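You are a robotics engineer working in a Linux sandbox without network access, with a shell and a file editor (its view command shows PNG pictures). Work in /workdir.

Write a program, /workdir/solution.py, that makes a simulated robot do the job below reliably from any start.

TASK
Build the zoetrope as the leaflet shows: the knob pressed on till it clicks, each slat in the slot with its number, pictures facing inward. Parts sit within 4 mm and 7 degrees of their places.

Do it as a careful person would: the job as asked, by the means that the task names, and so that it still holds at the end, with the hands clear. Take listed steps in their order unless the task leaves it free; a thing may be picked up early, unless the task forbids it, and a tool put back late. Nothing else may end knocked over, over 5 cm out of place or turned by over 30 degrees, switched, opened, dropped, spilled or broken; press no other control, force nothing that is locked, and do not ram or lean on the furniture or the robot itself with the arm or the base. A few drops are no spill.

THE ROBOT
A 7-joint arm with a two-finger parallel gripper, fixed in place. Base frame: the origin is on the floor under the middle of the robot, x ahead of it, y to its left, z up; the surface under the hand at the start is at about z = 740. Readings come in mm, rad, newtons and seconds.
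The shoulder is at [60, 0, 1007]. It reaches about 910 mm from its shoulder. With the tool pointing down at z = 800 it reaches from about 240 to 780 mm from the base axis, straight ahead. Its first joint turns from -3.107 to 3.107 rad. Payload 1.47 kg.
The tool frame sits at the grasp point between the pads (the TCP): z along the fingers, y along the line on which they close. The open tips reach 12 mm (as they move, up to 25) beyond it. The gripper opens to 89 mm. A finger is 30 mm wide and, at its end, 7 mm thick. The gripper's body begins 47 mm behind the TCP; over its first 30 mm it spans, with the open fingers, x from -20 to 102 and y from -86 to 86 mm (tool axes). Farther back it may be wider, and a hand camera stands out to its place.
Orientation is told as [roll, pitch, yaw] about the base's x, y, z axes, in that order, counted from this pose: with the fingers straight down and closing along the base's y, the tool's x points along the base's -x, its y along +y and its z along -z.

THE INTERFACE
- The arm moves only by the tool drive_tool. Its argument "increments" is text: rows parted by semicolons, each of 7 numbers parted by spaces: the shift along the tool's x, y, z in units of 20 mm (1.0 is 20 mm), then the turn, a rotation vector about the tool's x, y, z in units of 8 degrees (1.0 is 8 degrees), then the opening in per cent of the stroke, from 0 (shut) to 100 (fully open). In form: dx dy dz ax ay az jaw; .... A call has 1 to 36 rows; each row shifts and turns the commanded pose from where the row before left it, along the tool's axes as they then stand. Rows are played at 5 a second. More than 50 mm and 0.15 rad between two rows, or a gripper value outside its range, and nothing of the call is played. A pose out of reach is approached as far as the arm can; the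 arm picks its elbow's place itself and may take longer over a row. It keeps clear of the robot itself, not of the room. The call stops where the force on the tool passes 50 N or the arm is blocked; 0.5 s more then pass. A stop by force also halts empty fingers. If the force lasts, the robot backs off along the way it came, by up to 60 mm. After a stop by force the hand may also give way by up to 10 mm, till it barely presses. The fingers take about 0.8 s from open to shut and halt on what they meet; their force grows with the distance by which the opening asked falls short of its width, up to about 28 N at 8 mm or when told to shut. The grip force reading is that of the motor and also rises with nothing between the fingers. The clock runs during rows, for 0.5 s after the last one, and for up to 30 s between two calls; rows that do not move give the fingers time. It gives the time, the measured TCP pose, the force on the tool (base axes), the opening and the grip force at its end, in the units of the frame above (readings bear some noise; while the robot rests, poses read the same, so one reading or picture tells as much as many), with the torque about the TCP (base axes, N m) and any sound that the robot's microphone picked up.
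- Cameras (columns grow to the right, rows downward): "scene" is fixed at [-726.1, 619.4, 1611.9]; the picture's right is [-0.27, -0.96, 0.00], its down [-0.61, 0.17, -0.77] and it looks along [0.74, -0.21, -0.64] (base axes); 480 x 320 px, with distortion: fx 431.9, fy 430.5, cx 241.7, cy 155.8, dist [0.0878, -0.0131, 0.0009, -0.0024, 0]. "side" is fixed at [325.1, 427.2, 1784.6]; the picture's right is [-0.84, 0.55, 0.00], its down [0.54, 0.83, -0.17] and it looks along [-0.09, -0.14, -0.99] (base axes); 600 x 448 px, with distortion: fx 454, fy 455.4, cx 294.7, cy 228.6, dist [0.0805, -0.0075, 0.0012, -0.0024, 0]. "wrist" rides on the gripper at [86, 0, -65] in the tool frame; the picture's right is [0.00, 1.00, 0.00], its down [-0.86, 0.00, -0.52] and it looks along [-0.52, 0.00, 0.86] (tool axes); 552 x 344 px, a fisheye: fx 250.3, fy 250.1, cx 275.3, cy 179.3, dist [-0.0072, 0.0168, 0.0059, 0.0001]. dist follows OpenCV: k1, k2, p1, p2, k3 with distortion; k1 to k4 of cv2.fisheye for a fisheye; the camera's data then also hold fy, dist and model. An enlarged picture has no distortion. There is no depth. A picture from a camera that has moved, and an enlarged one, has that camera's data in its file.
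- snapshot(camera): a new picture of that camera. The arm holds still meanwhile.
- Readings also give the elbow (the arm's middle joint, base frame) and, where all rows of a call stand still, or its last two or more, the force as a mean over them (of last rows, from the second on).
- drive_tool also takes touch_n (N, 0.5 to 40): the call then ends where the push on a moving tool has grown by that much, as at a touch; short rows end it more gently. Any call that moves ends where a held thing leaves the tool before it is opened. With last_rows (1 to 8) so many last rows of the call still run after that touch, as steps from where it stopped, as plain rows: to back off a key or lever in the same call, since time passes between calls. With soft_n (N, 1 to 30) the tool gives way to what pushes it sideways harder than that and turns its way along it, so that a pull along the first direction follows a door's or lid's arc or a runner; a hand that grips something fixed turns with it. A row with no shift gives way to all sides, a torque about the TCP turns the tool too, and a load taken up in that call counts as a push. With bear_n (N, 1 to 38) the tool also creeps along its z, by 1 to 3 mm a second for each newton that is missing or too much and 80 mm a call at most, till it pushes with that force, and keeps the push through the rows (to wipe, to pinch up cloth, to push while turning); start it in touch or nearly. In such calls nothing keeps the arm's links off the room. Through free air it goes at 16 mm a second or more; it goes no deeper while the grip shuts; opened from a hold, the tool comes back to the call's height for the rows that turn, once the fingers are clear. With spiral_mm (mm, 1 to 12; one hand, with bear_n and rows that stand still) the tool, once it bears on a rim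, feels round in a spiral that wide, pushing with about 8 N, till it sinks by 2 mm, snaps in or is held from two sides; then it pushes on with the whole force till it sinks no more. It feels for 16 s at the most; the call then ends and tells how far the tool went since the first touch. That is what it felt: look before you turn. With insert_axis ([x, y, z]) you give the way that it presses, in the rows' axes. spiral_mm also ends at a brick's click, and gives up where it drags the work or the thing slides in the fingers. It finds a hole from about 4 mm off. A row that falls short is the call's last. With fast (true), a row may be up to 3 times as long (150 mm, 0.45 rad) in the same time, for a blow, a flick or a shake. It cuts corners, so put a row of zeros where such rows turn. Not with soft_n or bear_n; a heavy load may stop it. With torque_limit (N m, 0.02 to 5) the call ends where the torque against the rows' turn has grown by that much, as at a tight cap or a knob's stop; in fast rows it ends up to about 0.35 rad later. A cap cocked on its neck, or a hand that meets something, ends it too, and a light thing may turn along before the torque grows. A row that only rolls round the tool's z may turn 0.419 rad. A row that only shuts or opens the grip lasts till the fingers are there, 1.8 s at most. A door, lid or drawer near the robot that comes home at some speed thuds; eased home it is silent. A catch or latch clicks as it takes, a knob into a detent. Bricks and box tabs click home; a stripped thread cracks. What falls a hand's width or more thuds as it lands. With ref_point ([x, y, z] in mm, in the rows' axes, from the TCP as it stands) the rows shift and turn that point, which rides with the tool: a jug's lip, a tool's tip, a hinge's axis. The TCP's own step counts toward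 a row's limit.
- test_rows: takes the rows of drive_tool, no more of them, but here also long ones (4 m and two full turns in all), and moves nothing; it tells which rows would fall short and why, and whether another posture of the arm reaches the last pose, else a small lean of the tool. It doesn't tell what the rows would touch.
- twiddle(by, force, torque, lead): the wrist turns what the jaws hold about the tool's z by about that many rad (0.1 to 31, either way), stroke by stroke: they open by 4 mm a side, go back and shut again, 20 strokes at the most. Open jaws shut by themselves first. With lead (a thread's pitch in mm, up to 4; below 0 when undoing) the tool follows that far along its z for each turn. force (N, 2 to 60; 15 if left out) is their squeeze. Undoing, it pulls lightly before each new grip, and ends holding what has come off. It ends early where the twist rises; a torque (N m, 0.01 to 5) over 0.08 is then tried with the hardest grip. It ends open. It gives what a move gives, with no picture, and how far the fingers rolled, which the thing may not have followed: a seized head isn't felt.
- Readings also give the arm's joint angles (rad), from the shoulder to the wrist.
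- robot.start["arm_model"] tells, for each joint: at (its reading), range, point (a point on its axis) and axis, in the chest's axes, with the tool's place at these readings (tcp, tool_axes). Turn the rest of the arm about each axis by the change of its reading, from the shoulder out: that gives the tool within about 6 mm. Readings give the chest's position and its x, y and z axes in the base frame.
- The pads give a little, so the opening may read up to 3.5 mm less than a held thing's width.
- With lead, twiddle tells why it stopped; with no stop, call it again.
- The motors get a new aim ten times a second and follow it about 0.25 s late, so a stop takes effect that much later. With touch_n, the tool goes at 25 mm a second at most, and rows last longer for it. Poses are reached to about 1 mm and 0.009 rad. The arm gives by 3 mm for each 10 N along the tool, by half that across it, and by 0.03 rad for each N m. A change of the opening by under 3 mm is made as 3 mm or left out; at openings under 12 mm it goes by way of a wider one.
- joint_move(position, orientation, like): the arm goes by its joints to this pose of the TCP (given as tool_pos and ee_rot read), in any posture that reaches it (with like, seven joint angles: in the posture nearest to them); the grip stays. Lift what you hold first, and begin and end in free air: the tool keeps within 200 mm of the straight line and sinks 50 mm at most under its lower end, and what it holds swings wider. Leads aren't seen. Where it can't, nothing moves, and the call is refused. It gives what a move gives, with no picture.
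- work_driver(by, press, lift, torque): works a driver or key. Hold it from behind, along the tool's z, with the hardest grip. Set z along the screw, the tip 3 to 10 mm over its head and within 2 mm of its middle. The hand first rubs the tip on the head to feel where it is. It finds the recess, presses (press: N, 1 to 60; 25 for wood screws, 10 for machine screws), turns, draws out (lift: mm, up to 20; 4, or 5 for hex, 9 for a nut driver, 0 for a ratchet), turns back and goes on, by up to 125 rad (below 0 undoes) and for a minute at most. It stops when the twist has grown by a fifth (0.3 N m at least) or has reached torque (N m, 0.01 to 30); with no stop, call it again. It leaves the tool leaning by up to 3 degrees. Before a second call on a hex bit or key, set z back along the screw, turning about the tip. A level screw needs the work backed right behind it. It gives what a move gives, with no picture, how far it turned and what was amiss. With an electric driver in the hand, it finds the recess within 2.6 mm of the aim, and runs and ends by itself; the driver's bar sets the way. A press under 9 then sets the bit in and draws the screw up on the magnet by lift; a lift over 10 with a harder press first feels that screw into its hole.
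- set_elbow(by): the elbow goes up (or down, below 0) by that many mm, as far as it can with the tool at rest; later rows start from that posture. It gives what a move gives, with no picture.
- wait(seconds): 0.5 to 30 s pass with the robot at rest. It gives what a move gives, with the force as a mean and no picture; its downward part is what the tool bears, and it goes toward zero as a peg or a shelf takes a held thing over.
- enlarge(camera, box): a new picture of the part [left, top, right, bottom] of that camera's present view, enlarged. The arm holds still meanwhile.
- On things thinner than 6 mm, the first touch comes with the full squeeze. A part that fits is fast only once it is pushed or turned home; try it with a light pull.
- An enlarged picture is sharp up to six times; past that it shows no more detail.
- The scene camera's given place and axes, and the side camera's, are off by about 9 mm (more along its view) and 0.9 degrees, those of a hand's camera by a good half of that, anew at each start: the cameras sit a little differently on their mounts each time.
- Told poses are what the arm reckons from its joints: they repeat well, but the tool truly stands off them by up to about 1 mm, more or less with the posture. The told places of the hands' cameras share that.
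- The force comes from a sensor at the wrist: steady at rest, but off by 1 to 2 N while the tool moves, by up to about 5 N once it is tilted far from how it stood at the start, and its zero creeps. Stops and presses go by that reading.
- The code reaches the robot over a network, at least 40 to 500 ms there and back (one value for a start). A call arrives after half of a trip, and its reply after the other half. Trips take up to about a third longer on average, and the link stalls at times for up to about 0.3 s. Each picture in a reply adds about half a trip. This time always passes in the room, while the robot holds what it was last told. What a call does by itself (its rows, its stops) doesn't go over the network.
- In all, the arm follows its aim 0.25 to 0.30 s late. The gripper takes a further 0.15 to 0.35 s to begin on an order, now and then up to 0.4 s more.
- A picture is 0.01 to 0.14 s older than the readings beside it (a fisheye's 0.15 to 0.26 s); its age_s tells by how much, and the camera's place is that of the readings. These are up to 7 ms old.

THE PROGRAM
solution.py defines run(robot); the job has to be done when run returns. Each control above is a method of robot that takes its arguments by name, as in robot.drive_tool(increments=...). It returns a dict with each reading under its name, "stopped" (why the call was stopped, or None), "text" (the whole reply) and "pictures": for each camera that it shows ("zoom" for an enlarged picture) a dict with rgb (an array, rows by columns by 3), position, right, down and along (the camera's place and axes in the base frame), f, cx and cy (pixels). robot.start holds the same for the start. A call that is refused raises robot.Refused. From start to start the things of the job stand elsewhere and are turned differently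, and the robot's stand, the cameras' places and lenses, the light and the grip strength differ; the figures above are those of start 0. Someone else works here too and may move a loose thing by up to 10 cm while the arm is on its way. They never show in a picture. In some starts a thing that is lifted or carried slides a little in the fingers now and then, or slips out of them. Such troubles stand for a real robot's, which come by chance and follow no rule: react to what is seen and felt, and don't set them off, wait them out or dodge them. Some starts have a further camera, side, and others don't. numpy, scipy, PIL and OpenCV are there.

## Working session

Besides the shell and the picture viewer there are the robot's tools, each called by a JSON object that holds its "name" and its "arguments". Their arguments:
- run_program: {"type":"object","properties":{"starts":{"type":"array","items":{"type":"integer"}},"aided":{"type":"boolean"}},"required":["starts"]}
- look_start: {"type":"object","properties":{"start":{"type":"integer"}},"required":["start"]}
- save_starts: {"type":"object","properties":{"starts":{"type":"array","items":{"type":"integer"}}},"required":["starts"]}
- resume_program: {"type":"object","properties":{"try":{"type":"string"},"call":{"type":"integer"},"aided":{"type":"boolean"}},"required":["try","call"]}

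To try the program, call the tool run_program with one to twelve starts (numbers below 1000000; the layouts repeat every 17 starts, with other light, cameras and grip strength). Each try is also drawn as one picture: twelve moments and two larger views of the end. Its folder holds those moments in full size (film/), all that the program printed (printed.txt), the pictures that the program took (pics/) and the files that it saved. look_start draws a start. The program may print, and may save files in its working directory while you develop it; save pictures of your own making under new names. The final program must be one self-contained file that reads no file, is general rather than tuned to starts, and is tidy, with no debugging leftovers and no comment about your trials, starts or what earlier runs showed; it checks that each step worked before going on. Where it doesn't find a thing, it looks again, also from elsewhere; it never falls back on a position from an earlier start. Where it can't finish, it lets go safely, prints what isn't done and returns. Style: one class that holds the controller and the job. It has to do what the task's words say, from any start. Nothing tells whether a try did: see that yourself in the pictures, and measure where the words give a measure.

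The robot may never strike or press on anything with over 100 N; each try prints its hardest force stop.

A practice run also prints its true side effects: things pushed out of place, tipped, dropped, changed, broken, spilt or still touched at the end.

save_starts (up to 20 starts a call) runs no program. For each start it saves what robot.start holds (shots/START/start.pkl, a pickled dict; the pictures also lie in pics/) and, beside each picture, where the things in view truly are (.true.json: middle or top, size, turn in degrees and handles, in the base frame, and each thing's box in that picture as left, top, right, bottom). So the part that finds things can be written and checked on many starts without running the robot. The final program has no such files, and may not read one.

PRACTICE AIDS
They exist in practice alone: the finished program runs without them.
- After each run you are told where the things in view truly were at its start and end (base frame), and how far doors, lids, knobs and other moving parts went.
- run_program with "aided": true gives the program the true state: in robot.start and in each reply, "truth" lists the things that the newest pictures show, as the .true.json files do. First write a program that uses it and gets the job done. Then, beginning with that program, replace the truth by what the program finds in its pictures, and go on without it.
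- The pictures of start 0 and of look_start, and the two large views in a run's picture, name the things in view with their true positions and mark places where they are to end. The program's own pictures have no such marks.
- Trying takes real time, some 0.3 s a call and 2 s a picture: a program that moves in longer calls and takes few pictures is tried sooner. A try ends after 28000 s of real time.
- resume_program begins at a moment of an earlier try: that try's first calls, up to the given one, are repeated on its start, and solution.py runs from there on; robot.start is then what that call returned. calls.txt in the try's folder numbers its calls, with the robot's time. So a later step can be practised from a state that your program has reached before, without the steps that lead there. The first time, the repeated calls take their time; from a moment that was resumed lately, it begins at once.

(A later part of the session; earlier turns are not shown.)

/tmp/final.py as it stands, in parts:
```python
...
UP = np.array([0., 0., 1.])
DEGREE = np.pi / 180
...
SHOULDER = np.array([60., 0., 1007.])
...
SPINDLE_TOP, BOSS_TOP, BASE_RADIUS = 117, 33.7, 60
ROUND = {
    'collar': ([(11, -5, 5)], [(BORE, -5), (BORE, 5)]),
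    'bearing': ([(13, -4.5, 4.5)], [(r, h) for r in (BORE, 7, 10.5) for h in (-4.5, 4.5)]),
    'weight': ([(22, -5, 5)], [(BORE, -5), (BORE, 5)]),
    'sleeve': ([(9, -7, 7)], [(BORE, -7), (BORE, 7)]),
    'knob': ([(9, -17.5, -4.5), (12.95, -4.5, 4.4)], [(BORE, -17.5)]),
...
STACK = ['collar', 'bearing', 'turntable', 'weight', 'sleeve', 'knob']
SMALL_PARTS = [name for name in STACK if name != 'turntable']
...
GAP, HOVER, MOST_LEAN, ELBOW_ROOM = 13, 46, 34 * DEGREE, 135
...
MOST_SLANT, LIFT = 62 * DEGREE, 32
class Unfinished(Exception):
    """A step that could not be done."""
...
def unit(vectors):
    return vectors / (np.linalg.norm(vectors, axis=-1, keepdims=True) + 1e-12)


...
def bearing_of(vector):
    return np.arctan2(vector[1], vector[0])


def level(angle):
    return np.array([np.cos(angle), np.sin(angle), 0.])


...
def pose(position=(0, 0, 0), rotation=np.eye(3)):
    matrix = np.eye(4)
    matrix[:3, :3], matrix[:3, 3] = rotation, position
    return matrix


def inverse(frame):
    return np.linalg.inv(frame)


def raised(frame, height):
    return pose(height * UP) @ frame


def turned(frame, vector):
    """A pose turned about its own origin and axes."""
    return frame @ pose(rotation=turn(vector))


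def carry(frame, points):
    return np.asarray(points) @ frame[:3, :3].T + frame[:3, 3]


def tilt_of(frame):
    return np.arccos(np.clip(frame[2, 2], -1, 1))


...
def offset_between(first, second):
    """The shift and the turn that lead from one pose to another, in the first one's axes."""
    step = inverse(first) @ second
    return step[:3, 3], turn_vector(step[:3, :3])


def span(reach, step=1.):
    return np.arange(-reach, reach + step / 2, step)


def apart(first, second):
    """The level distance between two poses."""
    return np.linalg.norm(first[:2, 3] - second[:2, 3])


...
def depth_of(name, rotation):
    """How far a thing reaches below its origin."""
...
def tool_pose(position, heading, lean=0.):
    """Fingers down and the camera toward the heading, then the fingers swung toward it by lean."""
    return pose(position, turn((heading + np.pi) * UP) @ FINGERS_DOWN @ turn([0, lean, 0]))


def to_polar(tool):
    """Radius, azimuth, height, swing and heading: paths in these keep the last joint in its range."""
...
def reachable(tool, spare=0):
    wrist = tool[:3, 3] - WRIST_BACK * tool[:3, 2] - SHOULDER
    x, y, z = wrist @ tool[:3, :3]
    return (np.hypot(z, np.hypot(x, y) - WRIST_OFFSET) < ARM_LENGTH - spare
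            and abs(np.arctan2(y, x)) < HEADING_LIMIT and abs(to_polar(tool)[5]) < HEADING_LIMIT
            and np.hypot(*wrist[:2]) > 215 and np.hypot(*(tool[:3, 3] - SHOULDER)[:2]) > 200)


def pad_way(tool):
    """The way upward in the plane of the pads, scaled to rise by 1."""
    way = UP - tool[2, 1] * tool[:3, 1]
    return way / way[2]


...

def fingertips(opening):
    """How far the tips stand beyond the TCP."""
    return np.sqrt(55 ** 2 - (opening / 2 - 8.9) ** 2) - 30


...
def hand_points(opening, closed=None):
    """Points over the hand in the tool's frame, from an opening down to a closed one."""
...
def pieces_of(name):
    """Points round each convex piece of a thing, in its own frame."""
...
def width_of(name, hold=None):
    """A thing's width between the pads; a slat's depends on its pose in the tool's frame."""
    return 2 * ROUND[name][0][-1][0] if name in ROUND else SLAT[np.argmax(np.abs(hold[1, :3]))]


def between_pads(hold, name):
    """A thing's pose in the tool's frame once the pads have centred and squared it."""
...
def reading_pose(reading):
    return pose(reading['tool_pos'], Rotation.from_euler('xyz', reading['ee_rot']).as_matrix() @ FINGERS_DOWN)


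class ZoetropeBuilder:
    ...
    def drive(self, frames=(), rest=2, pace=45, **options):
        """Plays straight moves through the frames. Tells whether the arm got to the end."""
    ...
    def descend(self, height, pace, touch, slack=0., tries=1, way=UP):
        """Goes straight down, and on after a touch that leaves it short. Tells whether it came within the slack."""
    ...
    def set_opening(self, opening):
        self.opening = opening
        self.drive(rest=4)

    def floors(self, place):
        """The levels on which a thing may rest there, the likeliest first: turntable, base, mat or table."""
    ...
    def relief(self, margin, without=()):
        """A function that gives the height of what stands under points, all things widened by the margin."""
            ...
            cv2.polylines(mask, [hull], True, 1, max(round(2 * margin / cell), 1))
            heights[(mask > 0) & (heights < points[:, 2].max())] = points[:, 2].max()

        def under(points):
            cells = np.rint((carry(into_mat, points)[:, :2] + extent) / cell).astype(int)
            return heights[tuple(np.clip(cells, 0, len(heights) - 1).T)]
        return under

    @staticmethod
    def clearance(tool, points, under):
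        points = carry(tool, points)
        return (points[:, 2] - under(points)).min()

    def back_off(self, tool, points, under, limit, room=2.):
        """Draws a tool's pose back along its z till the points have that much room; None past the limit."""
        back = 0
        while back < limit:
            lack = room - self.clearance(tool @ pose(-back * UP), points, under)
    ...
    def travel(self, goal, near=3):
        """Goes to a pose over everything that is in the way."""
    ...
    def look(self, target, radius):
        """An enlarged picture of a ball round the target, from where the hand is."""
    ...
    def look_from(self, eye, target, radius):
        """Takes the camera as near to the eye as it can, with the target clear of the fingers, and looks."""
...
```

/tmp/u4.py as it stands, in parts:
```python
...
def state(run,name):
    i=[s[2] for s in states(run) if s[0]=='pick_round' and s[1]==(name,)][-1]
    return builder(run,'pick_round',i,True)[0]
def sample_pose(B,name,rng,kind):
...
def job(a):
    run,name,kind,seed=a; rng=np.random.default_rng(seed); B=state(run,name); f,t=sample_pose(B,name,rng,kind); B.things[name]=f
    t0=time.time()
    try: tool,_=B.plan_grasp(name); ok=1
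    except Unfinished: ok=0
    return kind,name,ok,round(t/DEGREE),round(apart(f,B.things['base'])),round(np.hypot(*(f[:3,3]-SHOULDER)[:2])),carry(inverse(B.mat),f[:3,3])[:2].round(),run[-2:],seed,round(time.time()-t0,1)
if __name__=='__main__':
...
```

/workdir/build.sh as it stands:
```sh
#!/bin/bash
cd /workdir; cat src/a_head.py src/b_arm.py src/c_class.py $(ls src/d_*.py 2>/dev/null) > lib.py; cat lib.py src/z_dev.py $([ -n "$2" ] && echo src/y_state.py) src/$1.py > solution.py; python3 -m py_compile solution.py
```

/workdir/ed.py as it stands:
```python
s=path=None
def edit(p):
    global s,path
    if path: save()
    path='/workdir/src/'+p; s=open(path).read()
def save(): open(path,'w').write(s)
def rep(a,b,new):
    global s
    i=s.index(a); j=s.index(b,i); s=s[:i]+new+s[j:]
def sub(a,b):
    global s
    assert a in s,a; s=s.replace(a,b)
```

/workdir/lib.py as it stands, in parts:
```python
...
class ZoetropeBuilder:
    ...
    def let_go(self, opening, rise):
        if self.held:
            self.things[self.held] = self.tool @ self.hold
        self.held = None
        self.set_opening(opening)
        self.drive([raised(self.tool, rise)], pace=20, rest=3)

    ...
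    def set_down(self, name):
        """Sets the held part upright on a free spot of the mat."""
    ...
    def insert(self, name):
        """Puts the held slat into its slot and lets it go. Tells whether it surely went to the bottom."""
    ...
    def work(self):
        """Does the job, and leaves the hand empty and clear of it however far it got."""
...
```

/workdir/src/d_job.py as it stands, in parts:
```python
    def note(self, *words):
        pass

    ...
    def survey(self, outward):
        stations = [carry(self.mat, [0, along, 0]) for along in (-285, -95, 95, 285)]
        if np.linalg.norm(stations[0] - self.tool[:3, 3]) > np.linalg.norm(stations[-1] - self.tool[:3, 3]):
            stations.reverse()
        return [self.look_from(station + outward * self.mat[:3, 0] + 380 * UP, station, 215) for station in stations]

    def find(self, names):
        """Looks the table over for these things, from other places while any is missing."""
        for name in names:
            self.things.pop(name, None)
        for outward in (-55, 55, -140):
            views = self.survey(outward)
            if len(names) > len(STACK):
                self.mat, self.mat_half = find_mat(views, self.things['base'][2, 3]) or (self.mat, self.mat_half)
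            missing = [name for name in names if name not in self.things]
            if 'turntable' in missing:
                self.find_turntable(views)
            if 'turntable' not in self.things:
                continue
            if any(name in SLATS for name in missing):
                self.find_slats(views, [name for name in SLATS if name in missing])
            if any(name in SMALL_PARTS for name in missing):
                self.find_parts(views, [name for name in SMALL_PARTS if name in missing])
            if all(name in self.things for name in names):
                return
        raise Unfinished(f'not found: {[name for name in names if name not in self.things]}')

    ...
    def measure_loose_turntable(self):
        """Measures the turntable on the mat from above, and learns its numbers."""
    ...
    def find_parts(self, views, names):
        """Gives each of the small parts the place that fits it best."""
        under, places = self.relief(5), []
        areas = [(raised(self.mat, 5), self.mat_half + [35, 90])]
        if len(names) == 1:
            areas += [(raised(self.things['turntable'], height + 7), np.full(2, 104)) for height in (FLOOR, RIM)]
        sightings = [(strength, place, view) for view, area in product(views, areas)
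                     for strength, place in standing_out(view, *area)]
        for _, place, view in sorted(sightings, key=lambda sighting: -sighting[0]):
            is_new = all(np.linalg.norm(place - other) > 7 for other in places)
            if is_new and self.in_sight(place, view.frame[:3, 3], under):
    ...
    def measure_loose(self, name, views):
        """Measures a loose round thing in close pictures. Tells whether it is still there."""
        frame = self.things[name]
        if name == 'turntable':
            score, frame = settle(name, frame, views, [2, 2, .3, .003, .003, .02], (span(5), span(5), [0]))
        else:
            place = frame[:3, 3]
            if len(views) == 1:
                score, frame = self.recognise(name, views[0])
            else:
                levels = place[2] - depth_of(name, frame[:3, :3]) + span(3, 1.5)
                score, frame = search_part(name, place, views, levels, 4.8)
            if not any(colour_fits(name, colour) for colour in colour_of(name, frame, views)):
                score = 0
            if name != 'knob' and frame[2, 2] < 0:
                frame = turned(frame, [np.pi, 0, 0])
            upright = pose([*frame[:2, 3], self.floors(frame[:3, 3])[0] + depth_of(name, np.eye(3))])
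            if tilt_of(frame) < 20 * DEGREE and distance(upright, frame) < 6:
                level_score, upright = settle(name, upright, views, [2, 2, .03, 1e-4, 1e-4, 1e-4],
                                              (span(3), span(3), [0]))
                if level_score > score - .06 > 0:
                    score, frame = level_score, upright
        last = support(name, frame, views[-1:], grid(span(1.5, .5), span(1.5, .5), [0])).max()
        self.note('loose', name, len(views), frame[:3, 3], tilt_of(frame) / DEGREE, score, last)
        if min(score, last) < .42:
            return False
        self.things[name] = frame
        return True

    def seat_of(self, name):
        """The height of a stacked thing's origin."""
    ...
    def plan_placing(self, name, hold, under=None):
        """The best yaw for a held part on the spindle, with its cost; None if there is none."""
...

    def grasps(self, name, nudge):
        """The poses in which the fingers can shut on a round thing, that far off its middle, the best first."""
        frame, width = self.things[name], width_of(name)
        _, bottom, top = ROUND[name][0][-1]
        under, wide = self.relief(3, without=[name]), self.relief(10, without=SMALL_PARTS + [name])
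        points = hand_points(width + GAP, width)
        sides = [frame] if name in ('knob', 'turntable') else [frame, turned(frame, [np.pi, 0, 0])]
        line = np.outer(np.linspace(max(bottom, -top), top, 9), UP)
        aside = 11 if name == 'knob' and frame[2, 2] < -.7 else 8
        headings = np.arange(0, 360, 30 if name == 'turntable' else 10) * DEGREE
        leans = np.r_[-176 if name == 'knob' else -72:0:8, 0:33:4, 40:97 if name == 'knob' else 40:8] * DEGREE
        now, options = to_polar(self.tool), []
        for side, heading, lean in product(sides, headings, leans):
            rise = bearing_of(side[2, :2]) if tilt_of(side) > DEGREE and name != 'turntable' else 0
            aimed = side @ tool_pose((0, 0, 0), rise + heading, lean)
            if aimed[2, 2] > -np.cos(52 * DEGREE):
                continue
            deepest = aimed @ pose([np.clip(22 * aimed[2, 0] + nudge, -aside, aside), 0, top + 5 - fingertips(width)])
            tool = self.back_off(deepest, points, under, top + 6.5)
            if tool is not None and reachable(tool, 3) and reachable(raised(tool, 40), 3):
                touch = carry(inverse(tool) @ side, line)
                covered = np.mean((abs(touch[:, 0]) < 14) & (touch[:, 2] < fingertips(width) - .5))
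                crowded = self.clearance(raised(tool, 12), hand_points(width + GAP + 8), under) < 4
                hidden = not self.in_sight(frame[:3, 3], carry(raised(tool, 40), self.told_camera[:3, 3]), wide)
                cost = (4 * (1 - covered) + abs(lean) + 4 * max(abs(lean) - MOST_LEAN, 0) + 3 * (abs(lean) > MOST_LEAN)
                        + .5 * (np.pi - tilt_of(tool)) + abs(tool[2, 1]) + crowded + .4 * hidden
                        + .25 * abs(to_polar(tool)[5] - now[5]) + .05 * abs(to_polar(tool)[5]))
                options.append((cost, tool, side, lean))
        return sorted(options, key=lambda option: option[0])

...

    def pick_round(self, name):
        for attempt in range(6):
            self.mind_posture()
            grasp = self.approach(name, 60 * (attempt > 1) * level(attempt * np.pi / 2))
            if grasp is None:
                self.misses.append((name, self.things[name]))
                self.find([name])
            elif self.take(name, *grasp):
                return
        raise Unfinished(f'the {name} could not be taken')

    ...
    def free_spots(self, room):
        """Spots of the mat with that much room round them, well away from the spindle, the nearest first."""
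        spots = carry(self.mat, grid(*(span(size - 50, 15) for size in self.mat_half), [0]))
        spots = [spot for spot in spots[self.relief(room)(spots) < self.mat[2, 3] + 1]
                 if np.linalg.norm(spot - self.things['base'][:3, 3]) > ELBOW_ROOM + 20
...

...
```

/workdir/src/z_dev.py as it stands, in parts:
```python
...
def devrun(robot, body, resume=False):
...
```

```bash
cd /workdir && python3 - <<'E'
from ed import *
edit('c_class.py')
sub('''    @staticmethod
    def clearance(tool, points, under):''','''    def hollow_relief(self, margin, without=()):
        """The same, but open beneath the turntable once that is on the spindle."""
        upper = self.relief(margin, without)
        if 'turntable' not in self.done:
            return upper
        lower = self.relief(margin, [*without, *self.done[self.done.index('turntable'):]])
        ceiling = self.things['turntable'][2, 3] - depth_of('turntable', np.eye(3)) - margin
        return lambda points: np.where(points[:, 2] < ceiling, lower(points), upper(points))

    def out_from_under(self, frame):
        """The level direction away from the spindle for a thing down by the turntable's edge; else zero."""
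        outward = (frame - self.things['base'])[:3, 3]
        is_near = 'turntable' in self.done and outward[2] < BOSS_TOP and np.hypot(*outward[:2]) < ELBOW_ROOM - 10
        return level(bearing_of(outward)) * is_near

    @staticmethod
    def clearance(tool, points, under):''')
edit('b_arm.py')
rep('def pad_way(tool):','def fingertips(opening):','''def pad_way(tool, outward=np.zeros(3)):
    """The way upward in the plane of the pads, scaled to rise by 1. It slants toward a level direction, if given."""
    way, along = UP - tool[2, 1] * tool[:3, 1], unit(np.cross(tool[:3, 1], UP))
    return way / way[2] + 1.3 * (along @ outward) * along


def withdrawn(tool, height, outward=np.zeros(3)):
    return pose(height * pad_way(tool, outward)) @ tool


''')
edit('d_job.py')
rep('    def grasps(self, name, nudge):','    def pick_round(self, name):','''    def grasps(self, name, nudge, margin):
        """The poses in which the fingers can shut on a round thing, that far off its middle, the best first."""
        frame, width = self.things[name], width_of(name)
        _, bottom, top = ROUND[name][0][-1]
        under, hollow = self.relief(margin, without=[name]), self.hollow_relief(margin, without=[name])
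        wide, outward = self.hollow_relief(10, without=SMALL_PARTS + [name]), self.out_from_under(frame)
        points = hand_points(width + GAP, width)
        sides = [frame] if name in ('knob', 'turntable') else [frame, turned(frame, [np.pi, 0, 0])]
        line = np.outer(np.linspace(max(bottom, -top), top, 9), UP)
        aside = 11 if margin < 2 or name == 'knob' and frame[2, 2] < -.7 else 8
        headings = np.arange(0, 360, 30 if name == 'turntable' else 10) * DEGREE
        leans = np.r_[-176 if name == 'knob' else -72:0:8, 0:33:4, 40:97 if name == 'knob' else 56:8] * DEGREE
        now, options = to_polar(self.tool), []

        def has_way(tool, hover):
            body = carry(inverse(tool) @ frame, np.vstack(pieces_of(name)))
            return (reachable(tool, 3) and reachable(hover, 3)
                    and self.clearance(hover, np.vstack([points, body]), under) > 2
                    and all(self.clearance(withdrawn(tool, rise, outward), points, hollow) > 1
                            for rise in range(8, LIFT, 8)))

        for side, heading, lean in product(sides, headings, leans):
            rise = bearing_of(side[2, :2]) if tilt_of(side) > DEGREE and name != 'turntable' else 0
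            aimed = side @ tool_pose((0, 0, 0), rise + heading, lean)
            if aimed[2, 2] > -np.cos(52 * DEGREE):
                continue
            deepest = aimed @ pose([np.clip(22 * aimed[2, 0] + nudge, -aside, aside), 0, top + 5 - fingertips(width)])
            tool = self.back_off(deepest, points, hollow, top + 6.5)
            if tool is not None and has_way(tool, hover := withdrawn(tool, LIFT, outward)):
                touch = carry(inverse(tool) @ side, line)
                covered = np.mean((abs(touch[:, 0]) < 14) & (touch[:, 2] < fingertips(width) - .5))
                crowded = self.clearance(withdrawn(tool, 12, outward), hand_points(width + GAP + 8), hollow) < 4
                hidden = not self.in_sight(frame[:3, 3], carry(hover, self.told_camera[:3, 3]), wide)
                cost = (4 * (1 - covered) + abs(lean) + 4 * max(abs(lean) - MOST_LEAN, 0) + 3 * (abs(lean) > MOST_LEAN)
                        + .5 * (np.pi - tilt_of(tool)) + abs(tool[2, 1]) + crowded + .4 * hidden
                        + .25 * abs(to_polar(tool)[5] - now[5]) + .05 * abs(to_polar(tool)[5]))
                options.append((cost, tool, side, lean))
        return sorted(options, key=lambda option: option[0])

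    def plan_grasp(self, name):
        """The best grasp that also gets a thing onto the spindle, or else upright: the tool's pose and the thing's."""
        for nudges, margin in (([0], 3), ([-8, 8], 3), ([-11, 0, 11], 1)):
            options = []
            for nudge in nudges:
                for cost, tool, side, lean in self.grasps(name, nudge, margin)[:40]:
                    placing = self.plan_placing(name, inverse(tool) @ side) if abs(lean) < MOST_LEAN else (0, None)
                    if placing:
                        options.append((cost + placing[0], tool, side))
            if options:
                cost, tool, side = min(options, key=lambda option: option[0])
                self.note('grasp', name, cost, nudges, to_polar(tool)[[0, 2]], to_polar(tool)[3:] / DEGREE)
                return tool, side
        raise Unfinished(f'no way to take the {name}')

    def take(self, name, tool, frame, feel=0.):
        """Comes down on a thing from above, shuts the fingers and lifts it. It may feel for the ground on the way."""
        outward = self.out_from_under(frame) * (name in ROUND)
        opening, way = self.opening, pad_way(tool, outward)
        self.drive([withdrawn(tool, self.tool[2, 3] - tool[2, 3], outward)], rest=1)
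        down = self.descend(tool[2, 3] + 2 * feel, 4, 5, slack=2.5, way=way)
        if down and (not feel or self.descend(tool[2, 3] - feel, 1, 3, slack=2 * feel + 1, way=way)):
            self.set_opening(0)
            hold = between_pads(inverse(reading_pose(self.reading)) @ frame, name)
            self.note('shut', name, self.reading['opening'], self.reading['finger_force'], self.reading['wrist_force'])
            if -4.5 < self.reading['opening'] - width_of(name, hold) < 2.5:
                self.held, self.hold = name, hold
                self.drive([withdrawn(self.tool, LIFT, outward)], pace=12, rest=1)
                return True
            self.set_opening(opening)
        self.drive([withdrawn(self.tool, 40, outward)])
        return False

    def approach(self, name, aside):
        """Measures a round thing from above and again with the hand over it. Gives the grasp, if it is there."""
        frame, self.opening = self.things[name], width_of(name) + GAP
        outward, off_spindle = self.out_from_under(frame), apart(frame, self.things['base'])
        eye = frame[:3, 3] + 175 * UP + aside + 3 * (ELBOW_ROOM - 10 - off_spindle) * outward
        views = [] if name == 'turntable' or off_spindle < 3 else [self.look_from(eye, frame[:3, 3], 45)]
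        if off_spindle >= 3 and not (self.measure_loose(name, views) if views else self.measure_loose_turntable()):
            return None
        for attempt in range(4):
            tool, frame = self.plan_grasp(name)
            hover = withdrawn(tool, 40, self.out_from_under(frame))
            shift, spin = offset_between(self.tool, hover)
            if attempt and np.linalg.norm(shift) < 15 and np.linalg.norm(spin) < .3:
                break
            self.travel(hover)
            camera = carry(self.tool, self.told_camera[:3, 3])
            in_sight = self.in_sight(frame[:3, 3], camera, self.hollow_relief(8, without=SMALL_PARTS + [name]))
            if attempt == 3 or off_spindle < 3 or not in_sight:
                break
            views.append(self.look(frame[:3, 3], 105 if name == 'turntable' else 45))
            if not self.measure_loose(name, views):
                return None
        return tool, frame

''')
sub('''        if min(score, last) < .42:
            return False
        self.things[name] = frame
''','''        if min(score, last) < .42:
            return False
        sunk = min(self.floors(frame[:3, 3])) - 1 - frame[2, 3] + depth_of(name, frame[:3, :3])
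        sight = views[-1].frame[:3, 3] - frame[:3, 3]
        self.things[name] = pose(max(sunk, 0) * sight / sight[2]) @ frame  # Pictures tell its distance least well.
''')
sub("under, places = self.relief(5), []","under, places = self.hollow_relief(5), []")
sub('''        for outward in (-55, 55, -140):
            views = self.survey(outward)
''','''        for outward in (-55, 55, -140, None):
            views = self.survey(outward) if outward else self.survey_beneath()
''')
sub("if len(names) > len(STACK):","if outward and len(names) > len(STACK):")
sub('''    def find(self, names):''','''    def survey_beneath(self):
        """Slanting pictures round the base, which show what lies beneath the turntable."""
        base, views = self.things['base'][:3, 3], []
        for angle in span(120, 60) * DEGREE:
            outward = level(bearing_of(SHOULDER - base) + angle)
            with suppress(Unfinished):
                views.append(self.look_from(base + 240 * outward + 230 * UP, base + 85 * outward, 100))
        return views

    def find(self, names):''')
save()
E
grep -n "LIFT" src/*.py | grep -v y_state | cut -c1-150; ./build.sh x_full; python3 final.py /tmp/final.py; time python3 /tmp/u4.py
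```

```text
src/a_head.py:56:MOST_SLANT, LIFT = 62 * DEGREE, 32
src/d_job.py:236:                            for rise in range(8, LIFT, 8)))
src/d_job.py:245:            if tool is not None and has_way(tool, hover := withdrawn(tool, LIFT, outward)):
src/d_job.py:283:                self.drive([withdrawn(self.tool, LIFT, outward)], pace=12, rest=1)
src/d_job.py:731:                if contact > 2.2 and z.min() > -35 and self.clearance(raised(way_out @ tool, LIFT), points, under) > 4:
2167 lines
drum 18 42 time 1.6
    sleeve 90 97 648 [ 45. -98.] 73 34
    knob 180 98 334 [-53.  -6.] 63 29
    weight 0 99 722 [121.  64.] 66 3
    sleeve 90 102 575 [118. -72.] 68 25
    weight 0 104 645 [ 93. -93.] 71 12
    weight 90 104 546 [10. 97.] 64 30
    knob 73 105 636 [-10.  89.] 73 20
    sleeve 90 107 487 [ 79. 101.] 63 22
    knob 73 108 608 [ 22. 105.] 71 5
    sleeve 90 109 634 [  82. -102.] 71 19
    weight 0 109 512 [-57.  37.] 71 33
    sleeve 90 111 537 [152. -33.] 63 1
    knob 73 111 703 [131.  71.] 71 26
    weight 0 112 714 [ 66. 109.] 73 6
    sleeve 90 113 544 [  6. 105.] 64 16
    sleeve 0 115 621 [  64. -113.] 62 7
    knob 73 116 438 [-71. -13.] 64 23
    sleeve 90 116 711 [146. -59.] 66 31
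    weight 90 117 734 [ 88. 107.] 73 27
    sleeve 90 117 438 [-68. -28.] 64 37
    knob 73 121 358 [-49.  75.] 63 8
    sleeve 0 121 634 [  32. -121.] 73 13
    sleeve 0 121 612 [  55. -120.] 62 28
    sleeve 0 124 750 [153.  62.] 66 10
strip 42 42 time 1.6
mat 40 42 time 1.4
    weight 90 170 598 [  45. -170.] 62 0
    knob 73 324 597 [ -30. -316.] 73 20
real	0m51.582s
user	1m35.919s
sys	0m5.865s
```

```bash
cd /workdir && python3 - <<'E'
from ed import *
edit('d_job.py')
sub('''                return tool, side
        raise Unfinished(f'no way to take the {name}')
''','''                return tool, side
        return None

    def plan_push(self, name):
        """The tool's poses for pushing a part to the nearest open spot with the shut fingertips, and that shift."""
        frame, shut = self.things[name], hand_points(0)
        under, hollow = self.relief(2, without=[name]), self.hollow_relief(2, without=[name])
        skin, outward = carry(frame, np.vstack(pieces_of(name))), self.out_from_under(frame)
        shifts = [(spot - frame[:3, 3]) * [1, 1, 0] for spot in self.free_spots(35)]
        for shift in sorted(shifts, key=np.linalg.norm):
            track = np.vstack([skin + share * shift for share in np.linspace(0, 1, 12)])
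            if not 25 < np.linalg.norm(shift) < 170 or (hollow(track) > track[:, 2] + 2).any():
                continue
            behind = frame[:3, 3] + (((skin - frame[:3, 3]) @ unit(shift)).min() - 14) * unit(shift)
            for lean, side, aside in product(sorted(span(45, 7.5) * DEGREE, key=abs), (-1, 1), (0, -8, 8)):
                heading = bearing_of(shift) + side * np.pi / 2
                first = tool_pose(behind + aside * level(heading), heading, lean) @ pose((4 - fingertips(0)) * UP)
                first = raised(first, skin[:, 2].min() + 3 - carry(first, shut)[:, 2].min())
                first = pose(aside * level(heading) + (behind - carry(first, fingertips(0) * UP)) * [1, 1, 0]) @ first
                path = [withdrawn(first, rise, outward) for rise in range(40, 0, -8)]
                path += [pose(share * shift) @ first for share in np.linspace(0, 1, 12)]
                if (all(reachable(tool, 4) and self.clearance(tool, shut, hollow) > 1.5 for tool in path)
                        and min(self.clearance(tool, shut, under) for tool in (path[0], path[-1])) > 1.5):
                    return path[0], first, shift
        raise Unfinished(f'no way to take the {name}')

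    def push_free(self, name):
        """Gets a part out of a place where the fingers cannot take it."""
        hover, first, shift = self.plan_push(name)
        self.note('push', name, shift, to_polar(first)[3:] / DEGREE)
        self.opening = 0
        self.travel(hover)
        if self.drive([first], pace=4, touch_n=5):
            self.drive([pose(shift) @ first], pace=3, touch_n=8)
            self.things[name] = pose(shift) @ self.things[name]
        leaves = withdrawn(self.tool, 40, self.out_from_under(pose(carry(self.tool, fingertips(0) * UP))))
        self.drive([leaves], pace=10)
''')
sub('''            tool, frame = self.plan_grasp(name)
            hover =''','''            grasp = self.plan_grasp(name)
            if not grasp:
                self.push_free(name)
                return None
            tool, frame = grasp
            hover =''')
sub('''                return None
        return tool, frame

    def pick_round''','''                return None
        return grasp

    def pick_round''')
sub('''                self.misses.append((name, self.things[name]))
                self.find([name])''','''                self.find([name])''')
sub('''        if min(score, last) < .42:
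            return False
''','''        if min(score, last) < .42:
            self.misses.append((name, self.things[name]))
            return False
''')
sub('''                first = tool_pose(behind + aside * level(heading), heading, lean) @ pose((4 - fingertips(0)) * UP)
                first = raised(first, skin[:, 2].min() + 3 - carry(first, shut)[:, 2].min())
                first = pose(aside * level(heading) + (behind - carry(first, fingertips(0) * UP)) * [1, 1, 0]) @ first
''','''                first = tool_pose(behind + aside * level(heading), heading, lean) @ pose(-fingertips(0) * UP)
                first = raised(first, skin[:, 2].min() + 3 - carry(first, shut)[:, 2].min())
''')
save()
E
python3 - <<'E'
s=open('/tmp/u4.py').read()
s=s.replace('''    try: tool,_=B.plan_grasp(name); ok=1
    except Unfinished: ok=0
''','''    ok=1
    if not B.plan_grasp(name):
        try: h,t_,sh=B.plan_push(name); ok=1.01; print('push',name,round(apart(f,B.things['base'])),sh.round(),round(180-tilt_of(t_)/DEGREE))
        except Unfinished: ok=0
''')
open('/tmp/u4.py','w').write(s)
E
./build.sh x_full; python3 final.py /tmp/final.py; time python3 /tmp/u4.py
```

```text
2204 lines
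push knob 108 [-73. -56.  -0.] 8
push sleeve 113 [-18.  60.  -0.] 30
push knob 105 [-51. -76.  -0.] 15
push knob 116 [ 16. -57.  -0.] 15
push knob 98 [-31. 108.  -0.] 15
push weight 104 [-17.  73.  -0.] 38
push sleeve 117 [ 56. -58.  -0.] 15
push knob 121 [10. 57. -0.] 7
push sleeve 107 [-58.  61.  -0.] 15
drum 27.09 42 time 2.3
    sleeve 90 97 648 [ 45. -98.] 73 34
    weight 0 99 722 [121.  64.] 66 3
    sleeve 90 102 575 [118. -72.] 68 25
    weight 0 104 645 [ 93. -93.] 71 12
    sleeve 90 109 634 [  82. -102.] 71 19
    weight 0 109 512 [-57.  37.] 71 33
    sleeve 90 111 537 [152. -33.] 63 1
    knob 73 111 703 [131.  71.] 71 26
    weight 0 112 714 [ 66. 109.] 73 6
    sleeve 0 115 621 [  64. -113.] 62 7
    sleeve 90 116 711 [146. -59.] 66 31
    weight 90 117 734 [ 88. 107.] 73 27
    sleeve 0 121 634 [  32. -121.] 73 13
    sleeve 0 121 612 [  55. -120.] 62 28
    sleeve 0 124 750 [153.  62.] 66 10
strip 42 42 time 1.6
mat 40 42 time 1.5
    weight 90 170 598 [  45. -170.] 62 0
    knob 73 324 597 [ -30. -316.] 73 20
real	0m56.693s
user	1m45.976s
sys	0m6.009s
```

```bash
cd /workdir && cat > /tmp/u5.py <<'E'
import sys; sys.path.insert(0,'/tmp')
from u4 import *
run,name,seed='029_start71','weight',33
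B=state(run,name); f,t=sample_pose(B,name,np.random.default_rng(seed),'drum'); B.things[name]=f
print(f[:3,3],B.things['base'][:3,3],B.things['turntable'][:3,3],[(n,carry(inverse(B.mat),B.things[n][:3,3]).round()) for n in ('base','sleeve','knob')])
hollow=B.hollow_relief(3,[name]); out=B.out_from_under(f); pts=hand_points(57,44)
for hd in (0,180):
  for lean in (8,16,24,32,40):
    l=lean*DEGREE*(-1 if hd==0 else 1)
    aimed=f@tool_pose((0,0,0),bearing_of(out)+hd*DEGREE-bearing_of(f[:3,0]),l)
    deep=aimed@pose([np.clip(22*aimed[2,0],-8,8),0,10-fingertips(44)])
    for back in (0,4,8,11):
        T=deep@pose(-back*UP); P=carry(T,pts); c=P[:,2]-hollow(P); k=c.argmin()
        print(hd,lean,back,'%.1f'%c[k],pts[k].round(),reachable(T,3),end=' | ')
    print()
E
python3 /tmp/u5.py
```

```text
[318.89 441.83 754.44] [417.89 488.42 749.44] [418.09 488.79 824.14] [('base', array([46.,  0., -0.])), ('sleeve', array([-154.,   51.,    8.])), ('knob', array([-66.,  73.,  18.]))]
0 8 0 -29.1 [16. 22. 23.] True | 0 8 4 -25.1 [16. 22. 23.] True | 0 8 8 -21.1 [16. 22. 23.] True | 0 8 11 -18.2 [16. 22. 23.] True | 
0 16 0 -29.6 [16. 22. 23.] True | 0 16 4 -25.8 [16. 22. 23.] True | 0 16 8 -22.0 [16. 22. 23.] True | 0 16 11 -19.1 [16. 22. 23.] True | 
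0 24 0 -29.6 [16. 36. 23.] True | 0 24 4 -26.0 [16. 22. 23.] True | 0 24 8 -22.3 [16. 22. 23.] True | 0 24 11 -19.6 [16. 22. 23.] True | 
0 32 0 -25.1 [16. 36. 18.] True | 0 32 4 -26.5 [16. 36. 23.] True | 0 32 8 -23.1 [16. 22. 23.] True | 0 32 11 -20.6 [16. 22. 23.] True | 
0 40 0 -25.6 [16. 36. 18.] True | 0 40 4 -26.9 [16. 36. 23.] True | 0 40 8 -23.8 [16. 22. 23.] True | 0 40 11 -21.5 [16. 22. 23.] True | 
180 8 0 -29.1 [-16. -22.  23.] True | 180 8 4 -25.1 [-16. -22.  23.] True | 180 8 8 -21.1 [-16. -22.  23.] True | 180 8 11 -18.2 [-16. -22.  23.] True | 
180 16 0 -29.6 [-16. -22.  23.] True | 180 16 4 -25.8 [-16. -22.  23.] True | 180 16 8 -22.0 [-16. -22.  23.] True | 180 16 11 -19.1 [-16. -22.  23.] True | 
180 24 0 -29.6 [-16. -36.  23.] True | 180 24 4 -26.0 [-16. -22.  23.] True | 180 24 8 -22.3 [-16. -22.  23.] True | 180 24 11 -19.6 [-16. -22.  23.] True | 
180 32 0 -25.1 [-16. -36.  18.] True | 180 32 4 -26.5 [-16. -36.  23.] True | 180 32 8 -23.1 [-16. -22.  23.] True | 180 32 11 -20.6 [-16. -22.  23.] True | 
180 40 0 -25.6 [-16. -36.  18.] True | 180 40 4 -26.9 [-16. -36.  23.] True | 180 40 8 -23.8 [-16. -22.  23.] True | 180 40 11 -21.5 [-16. -22.  23.] True | 
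```

```bash
cd /workdir && cat > src/x_under.py <<'E'

def body(b):
    rng=np.random.default_rng(int(abs(b.tool[0,3]*b.tool[1,3])*1000)%100000+int(b.lens['rgb'].sum()%1000))
    real_room=b.make_room
    def room():
        real_room(); b.make_room=lambda: None
        side=bearing_of(b.mat[:3,1]); angles=rng.permutation([-45,15,75])+rng.uniform(-10,10,3)
        for name,angle in zip(('weight','sleeve','knob'),angles):
            try:
                b.pick_round(name)
                spot=b.things['base'][:3,3]+rng.uniform(92,118)*level(side+angle*DEGREE)
                tip=(50 if name!='weight' and rng.random()<.65 else 0)*DEGREE
                under,points=b.relief(3),hand_points(width_of(name)+8,width_of(name)); options=[]
                for heading in np.arange(24)*np.pi/12:
                    tool=tool_pose(spot,heading,tip)@pose(-b.hold[:3,3]); tool=raised(tool,depth_of(name,(tool@b.hold)[:3,:3])+.5)
                    fall=max(1.5-b.clearance(tool,points,under),0); tool=raised(tool,fall)
                    if reachable(tool,5) and reachable(raised(tool,40),5): options.append((fall+rng.random()*3,tool))
                if not options: b.set_down(name); continue
                tool=min(options,key=lambda o:o[0])[1]; b.travel(raised(tool,30)); b.descend(tool[2,3],2.5,4); b.let_go(width_of(name)+8,40)
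                b.note('PLACED',name,apart(b.things[name],b.things['base']),angle,tip/DEGREE)
            except Dropped: b.find([name])
    b.make_room=room
    real_stack=b.stack; seen=set()
    def stack(name):
        if name in ('weight','sleeve','knob') and name not in seen: seen.add(name); b.find([name]); b.note('AT',name,apart(b.things[name],b.things['base']),tilt_of(b.things[name])/DEGREE)
        real_stack(name)
    b.stack=stack; b.fill_drum=lambda: None; b.work()
def run(robot): devrun(robot, body)
E
./build.sh x_under
```

```text
(no output)
```

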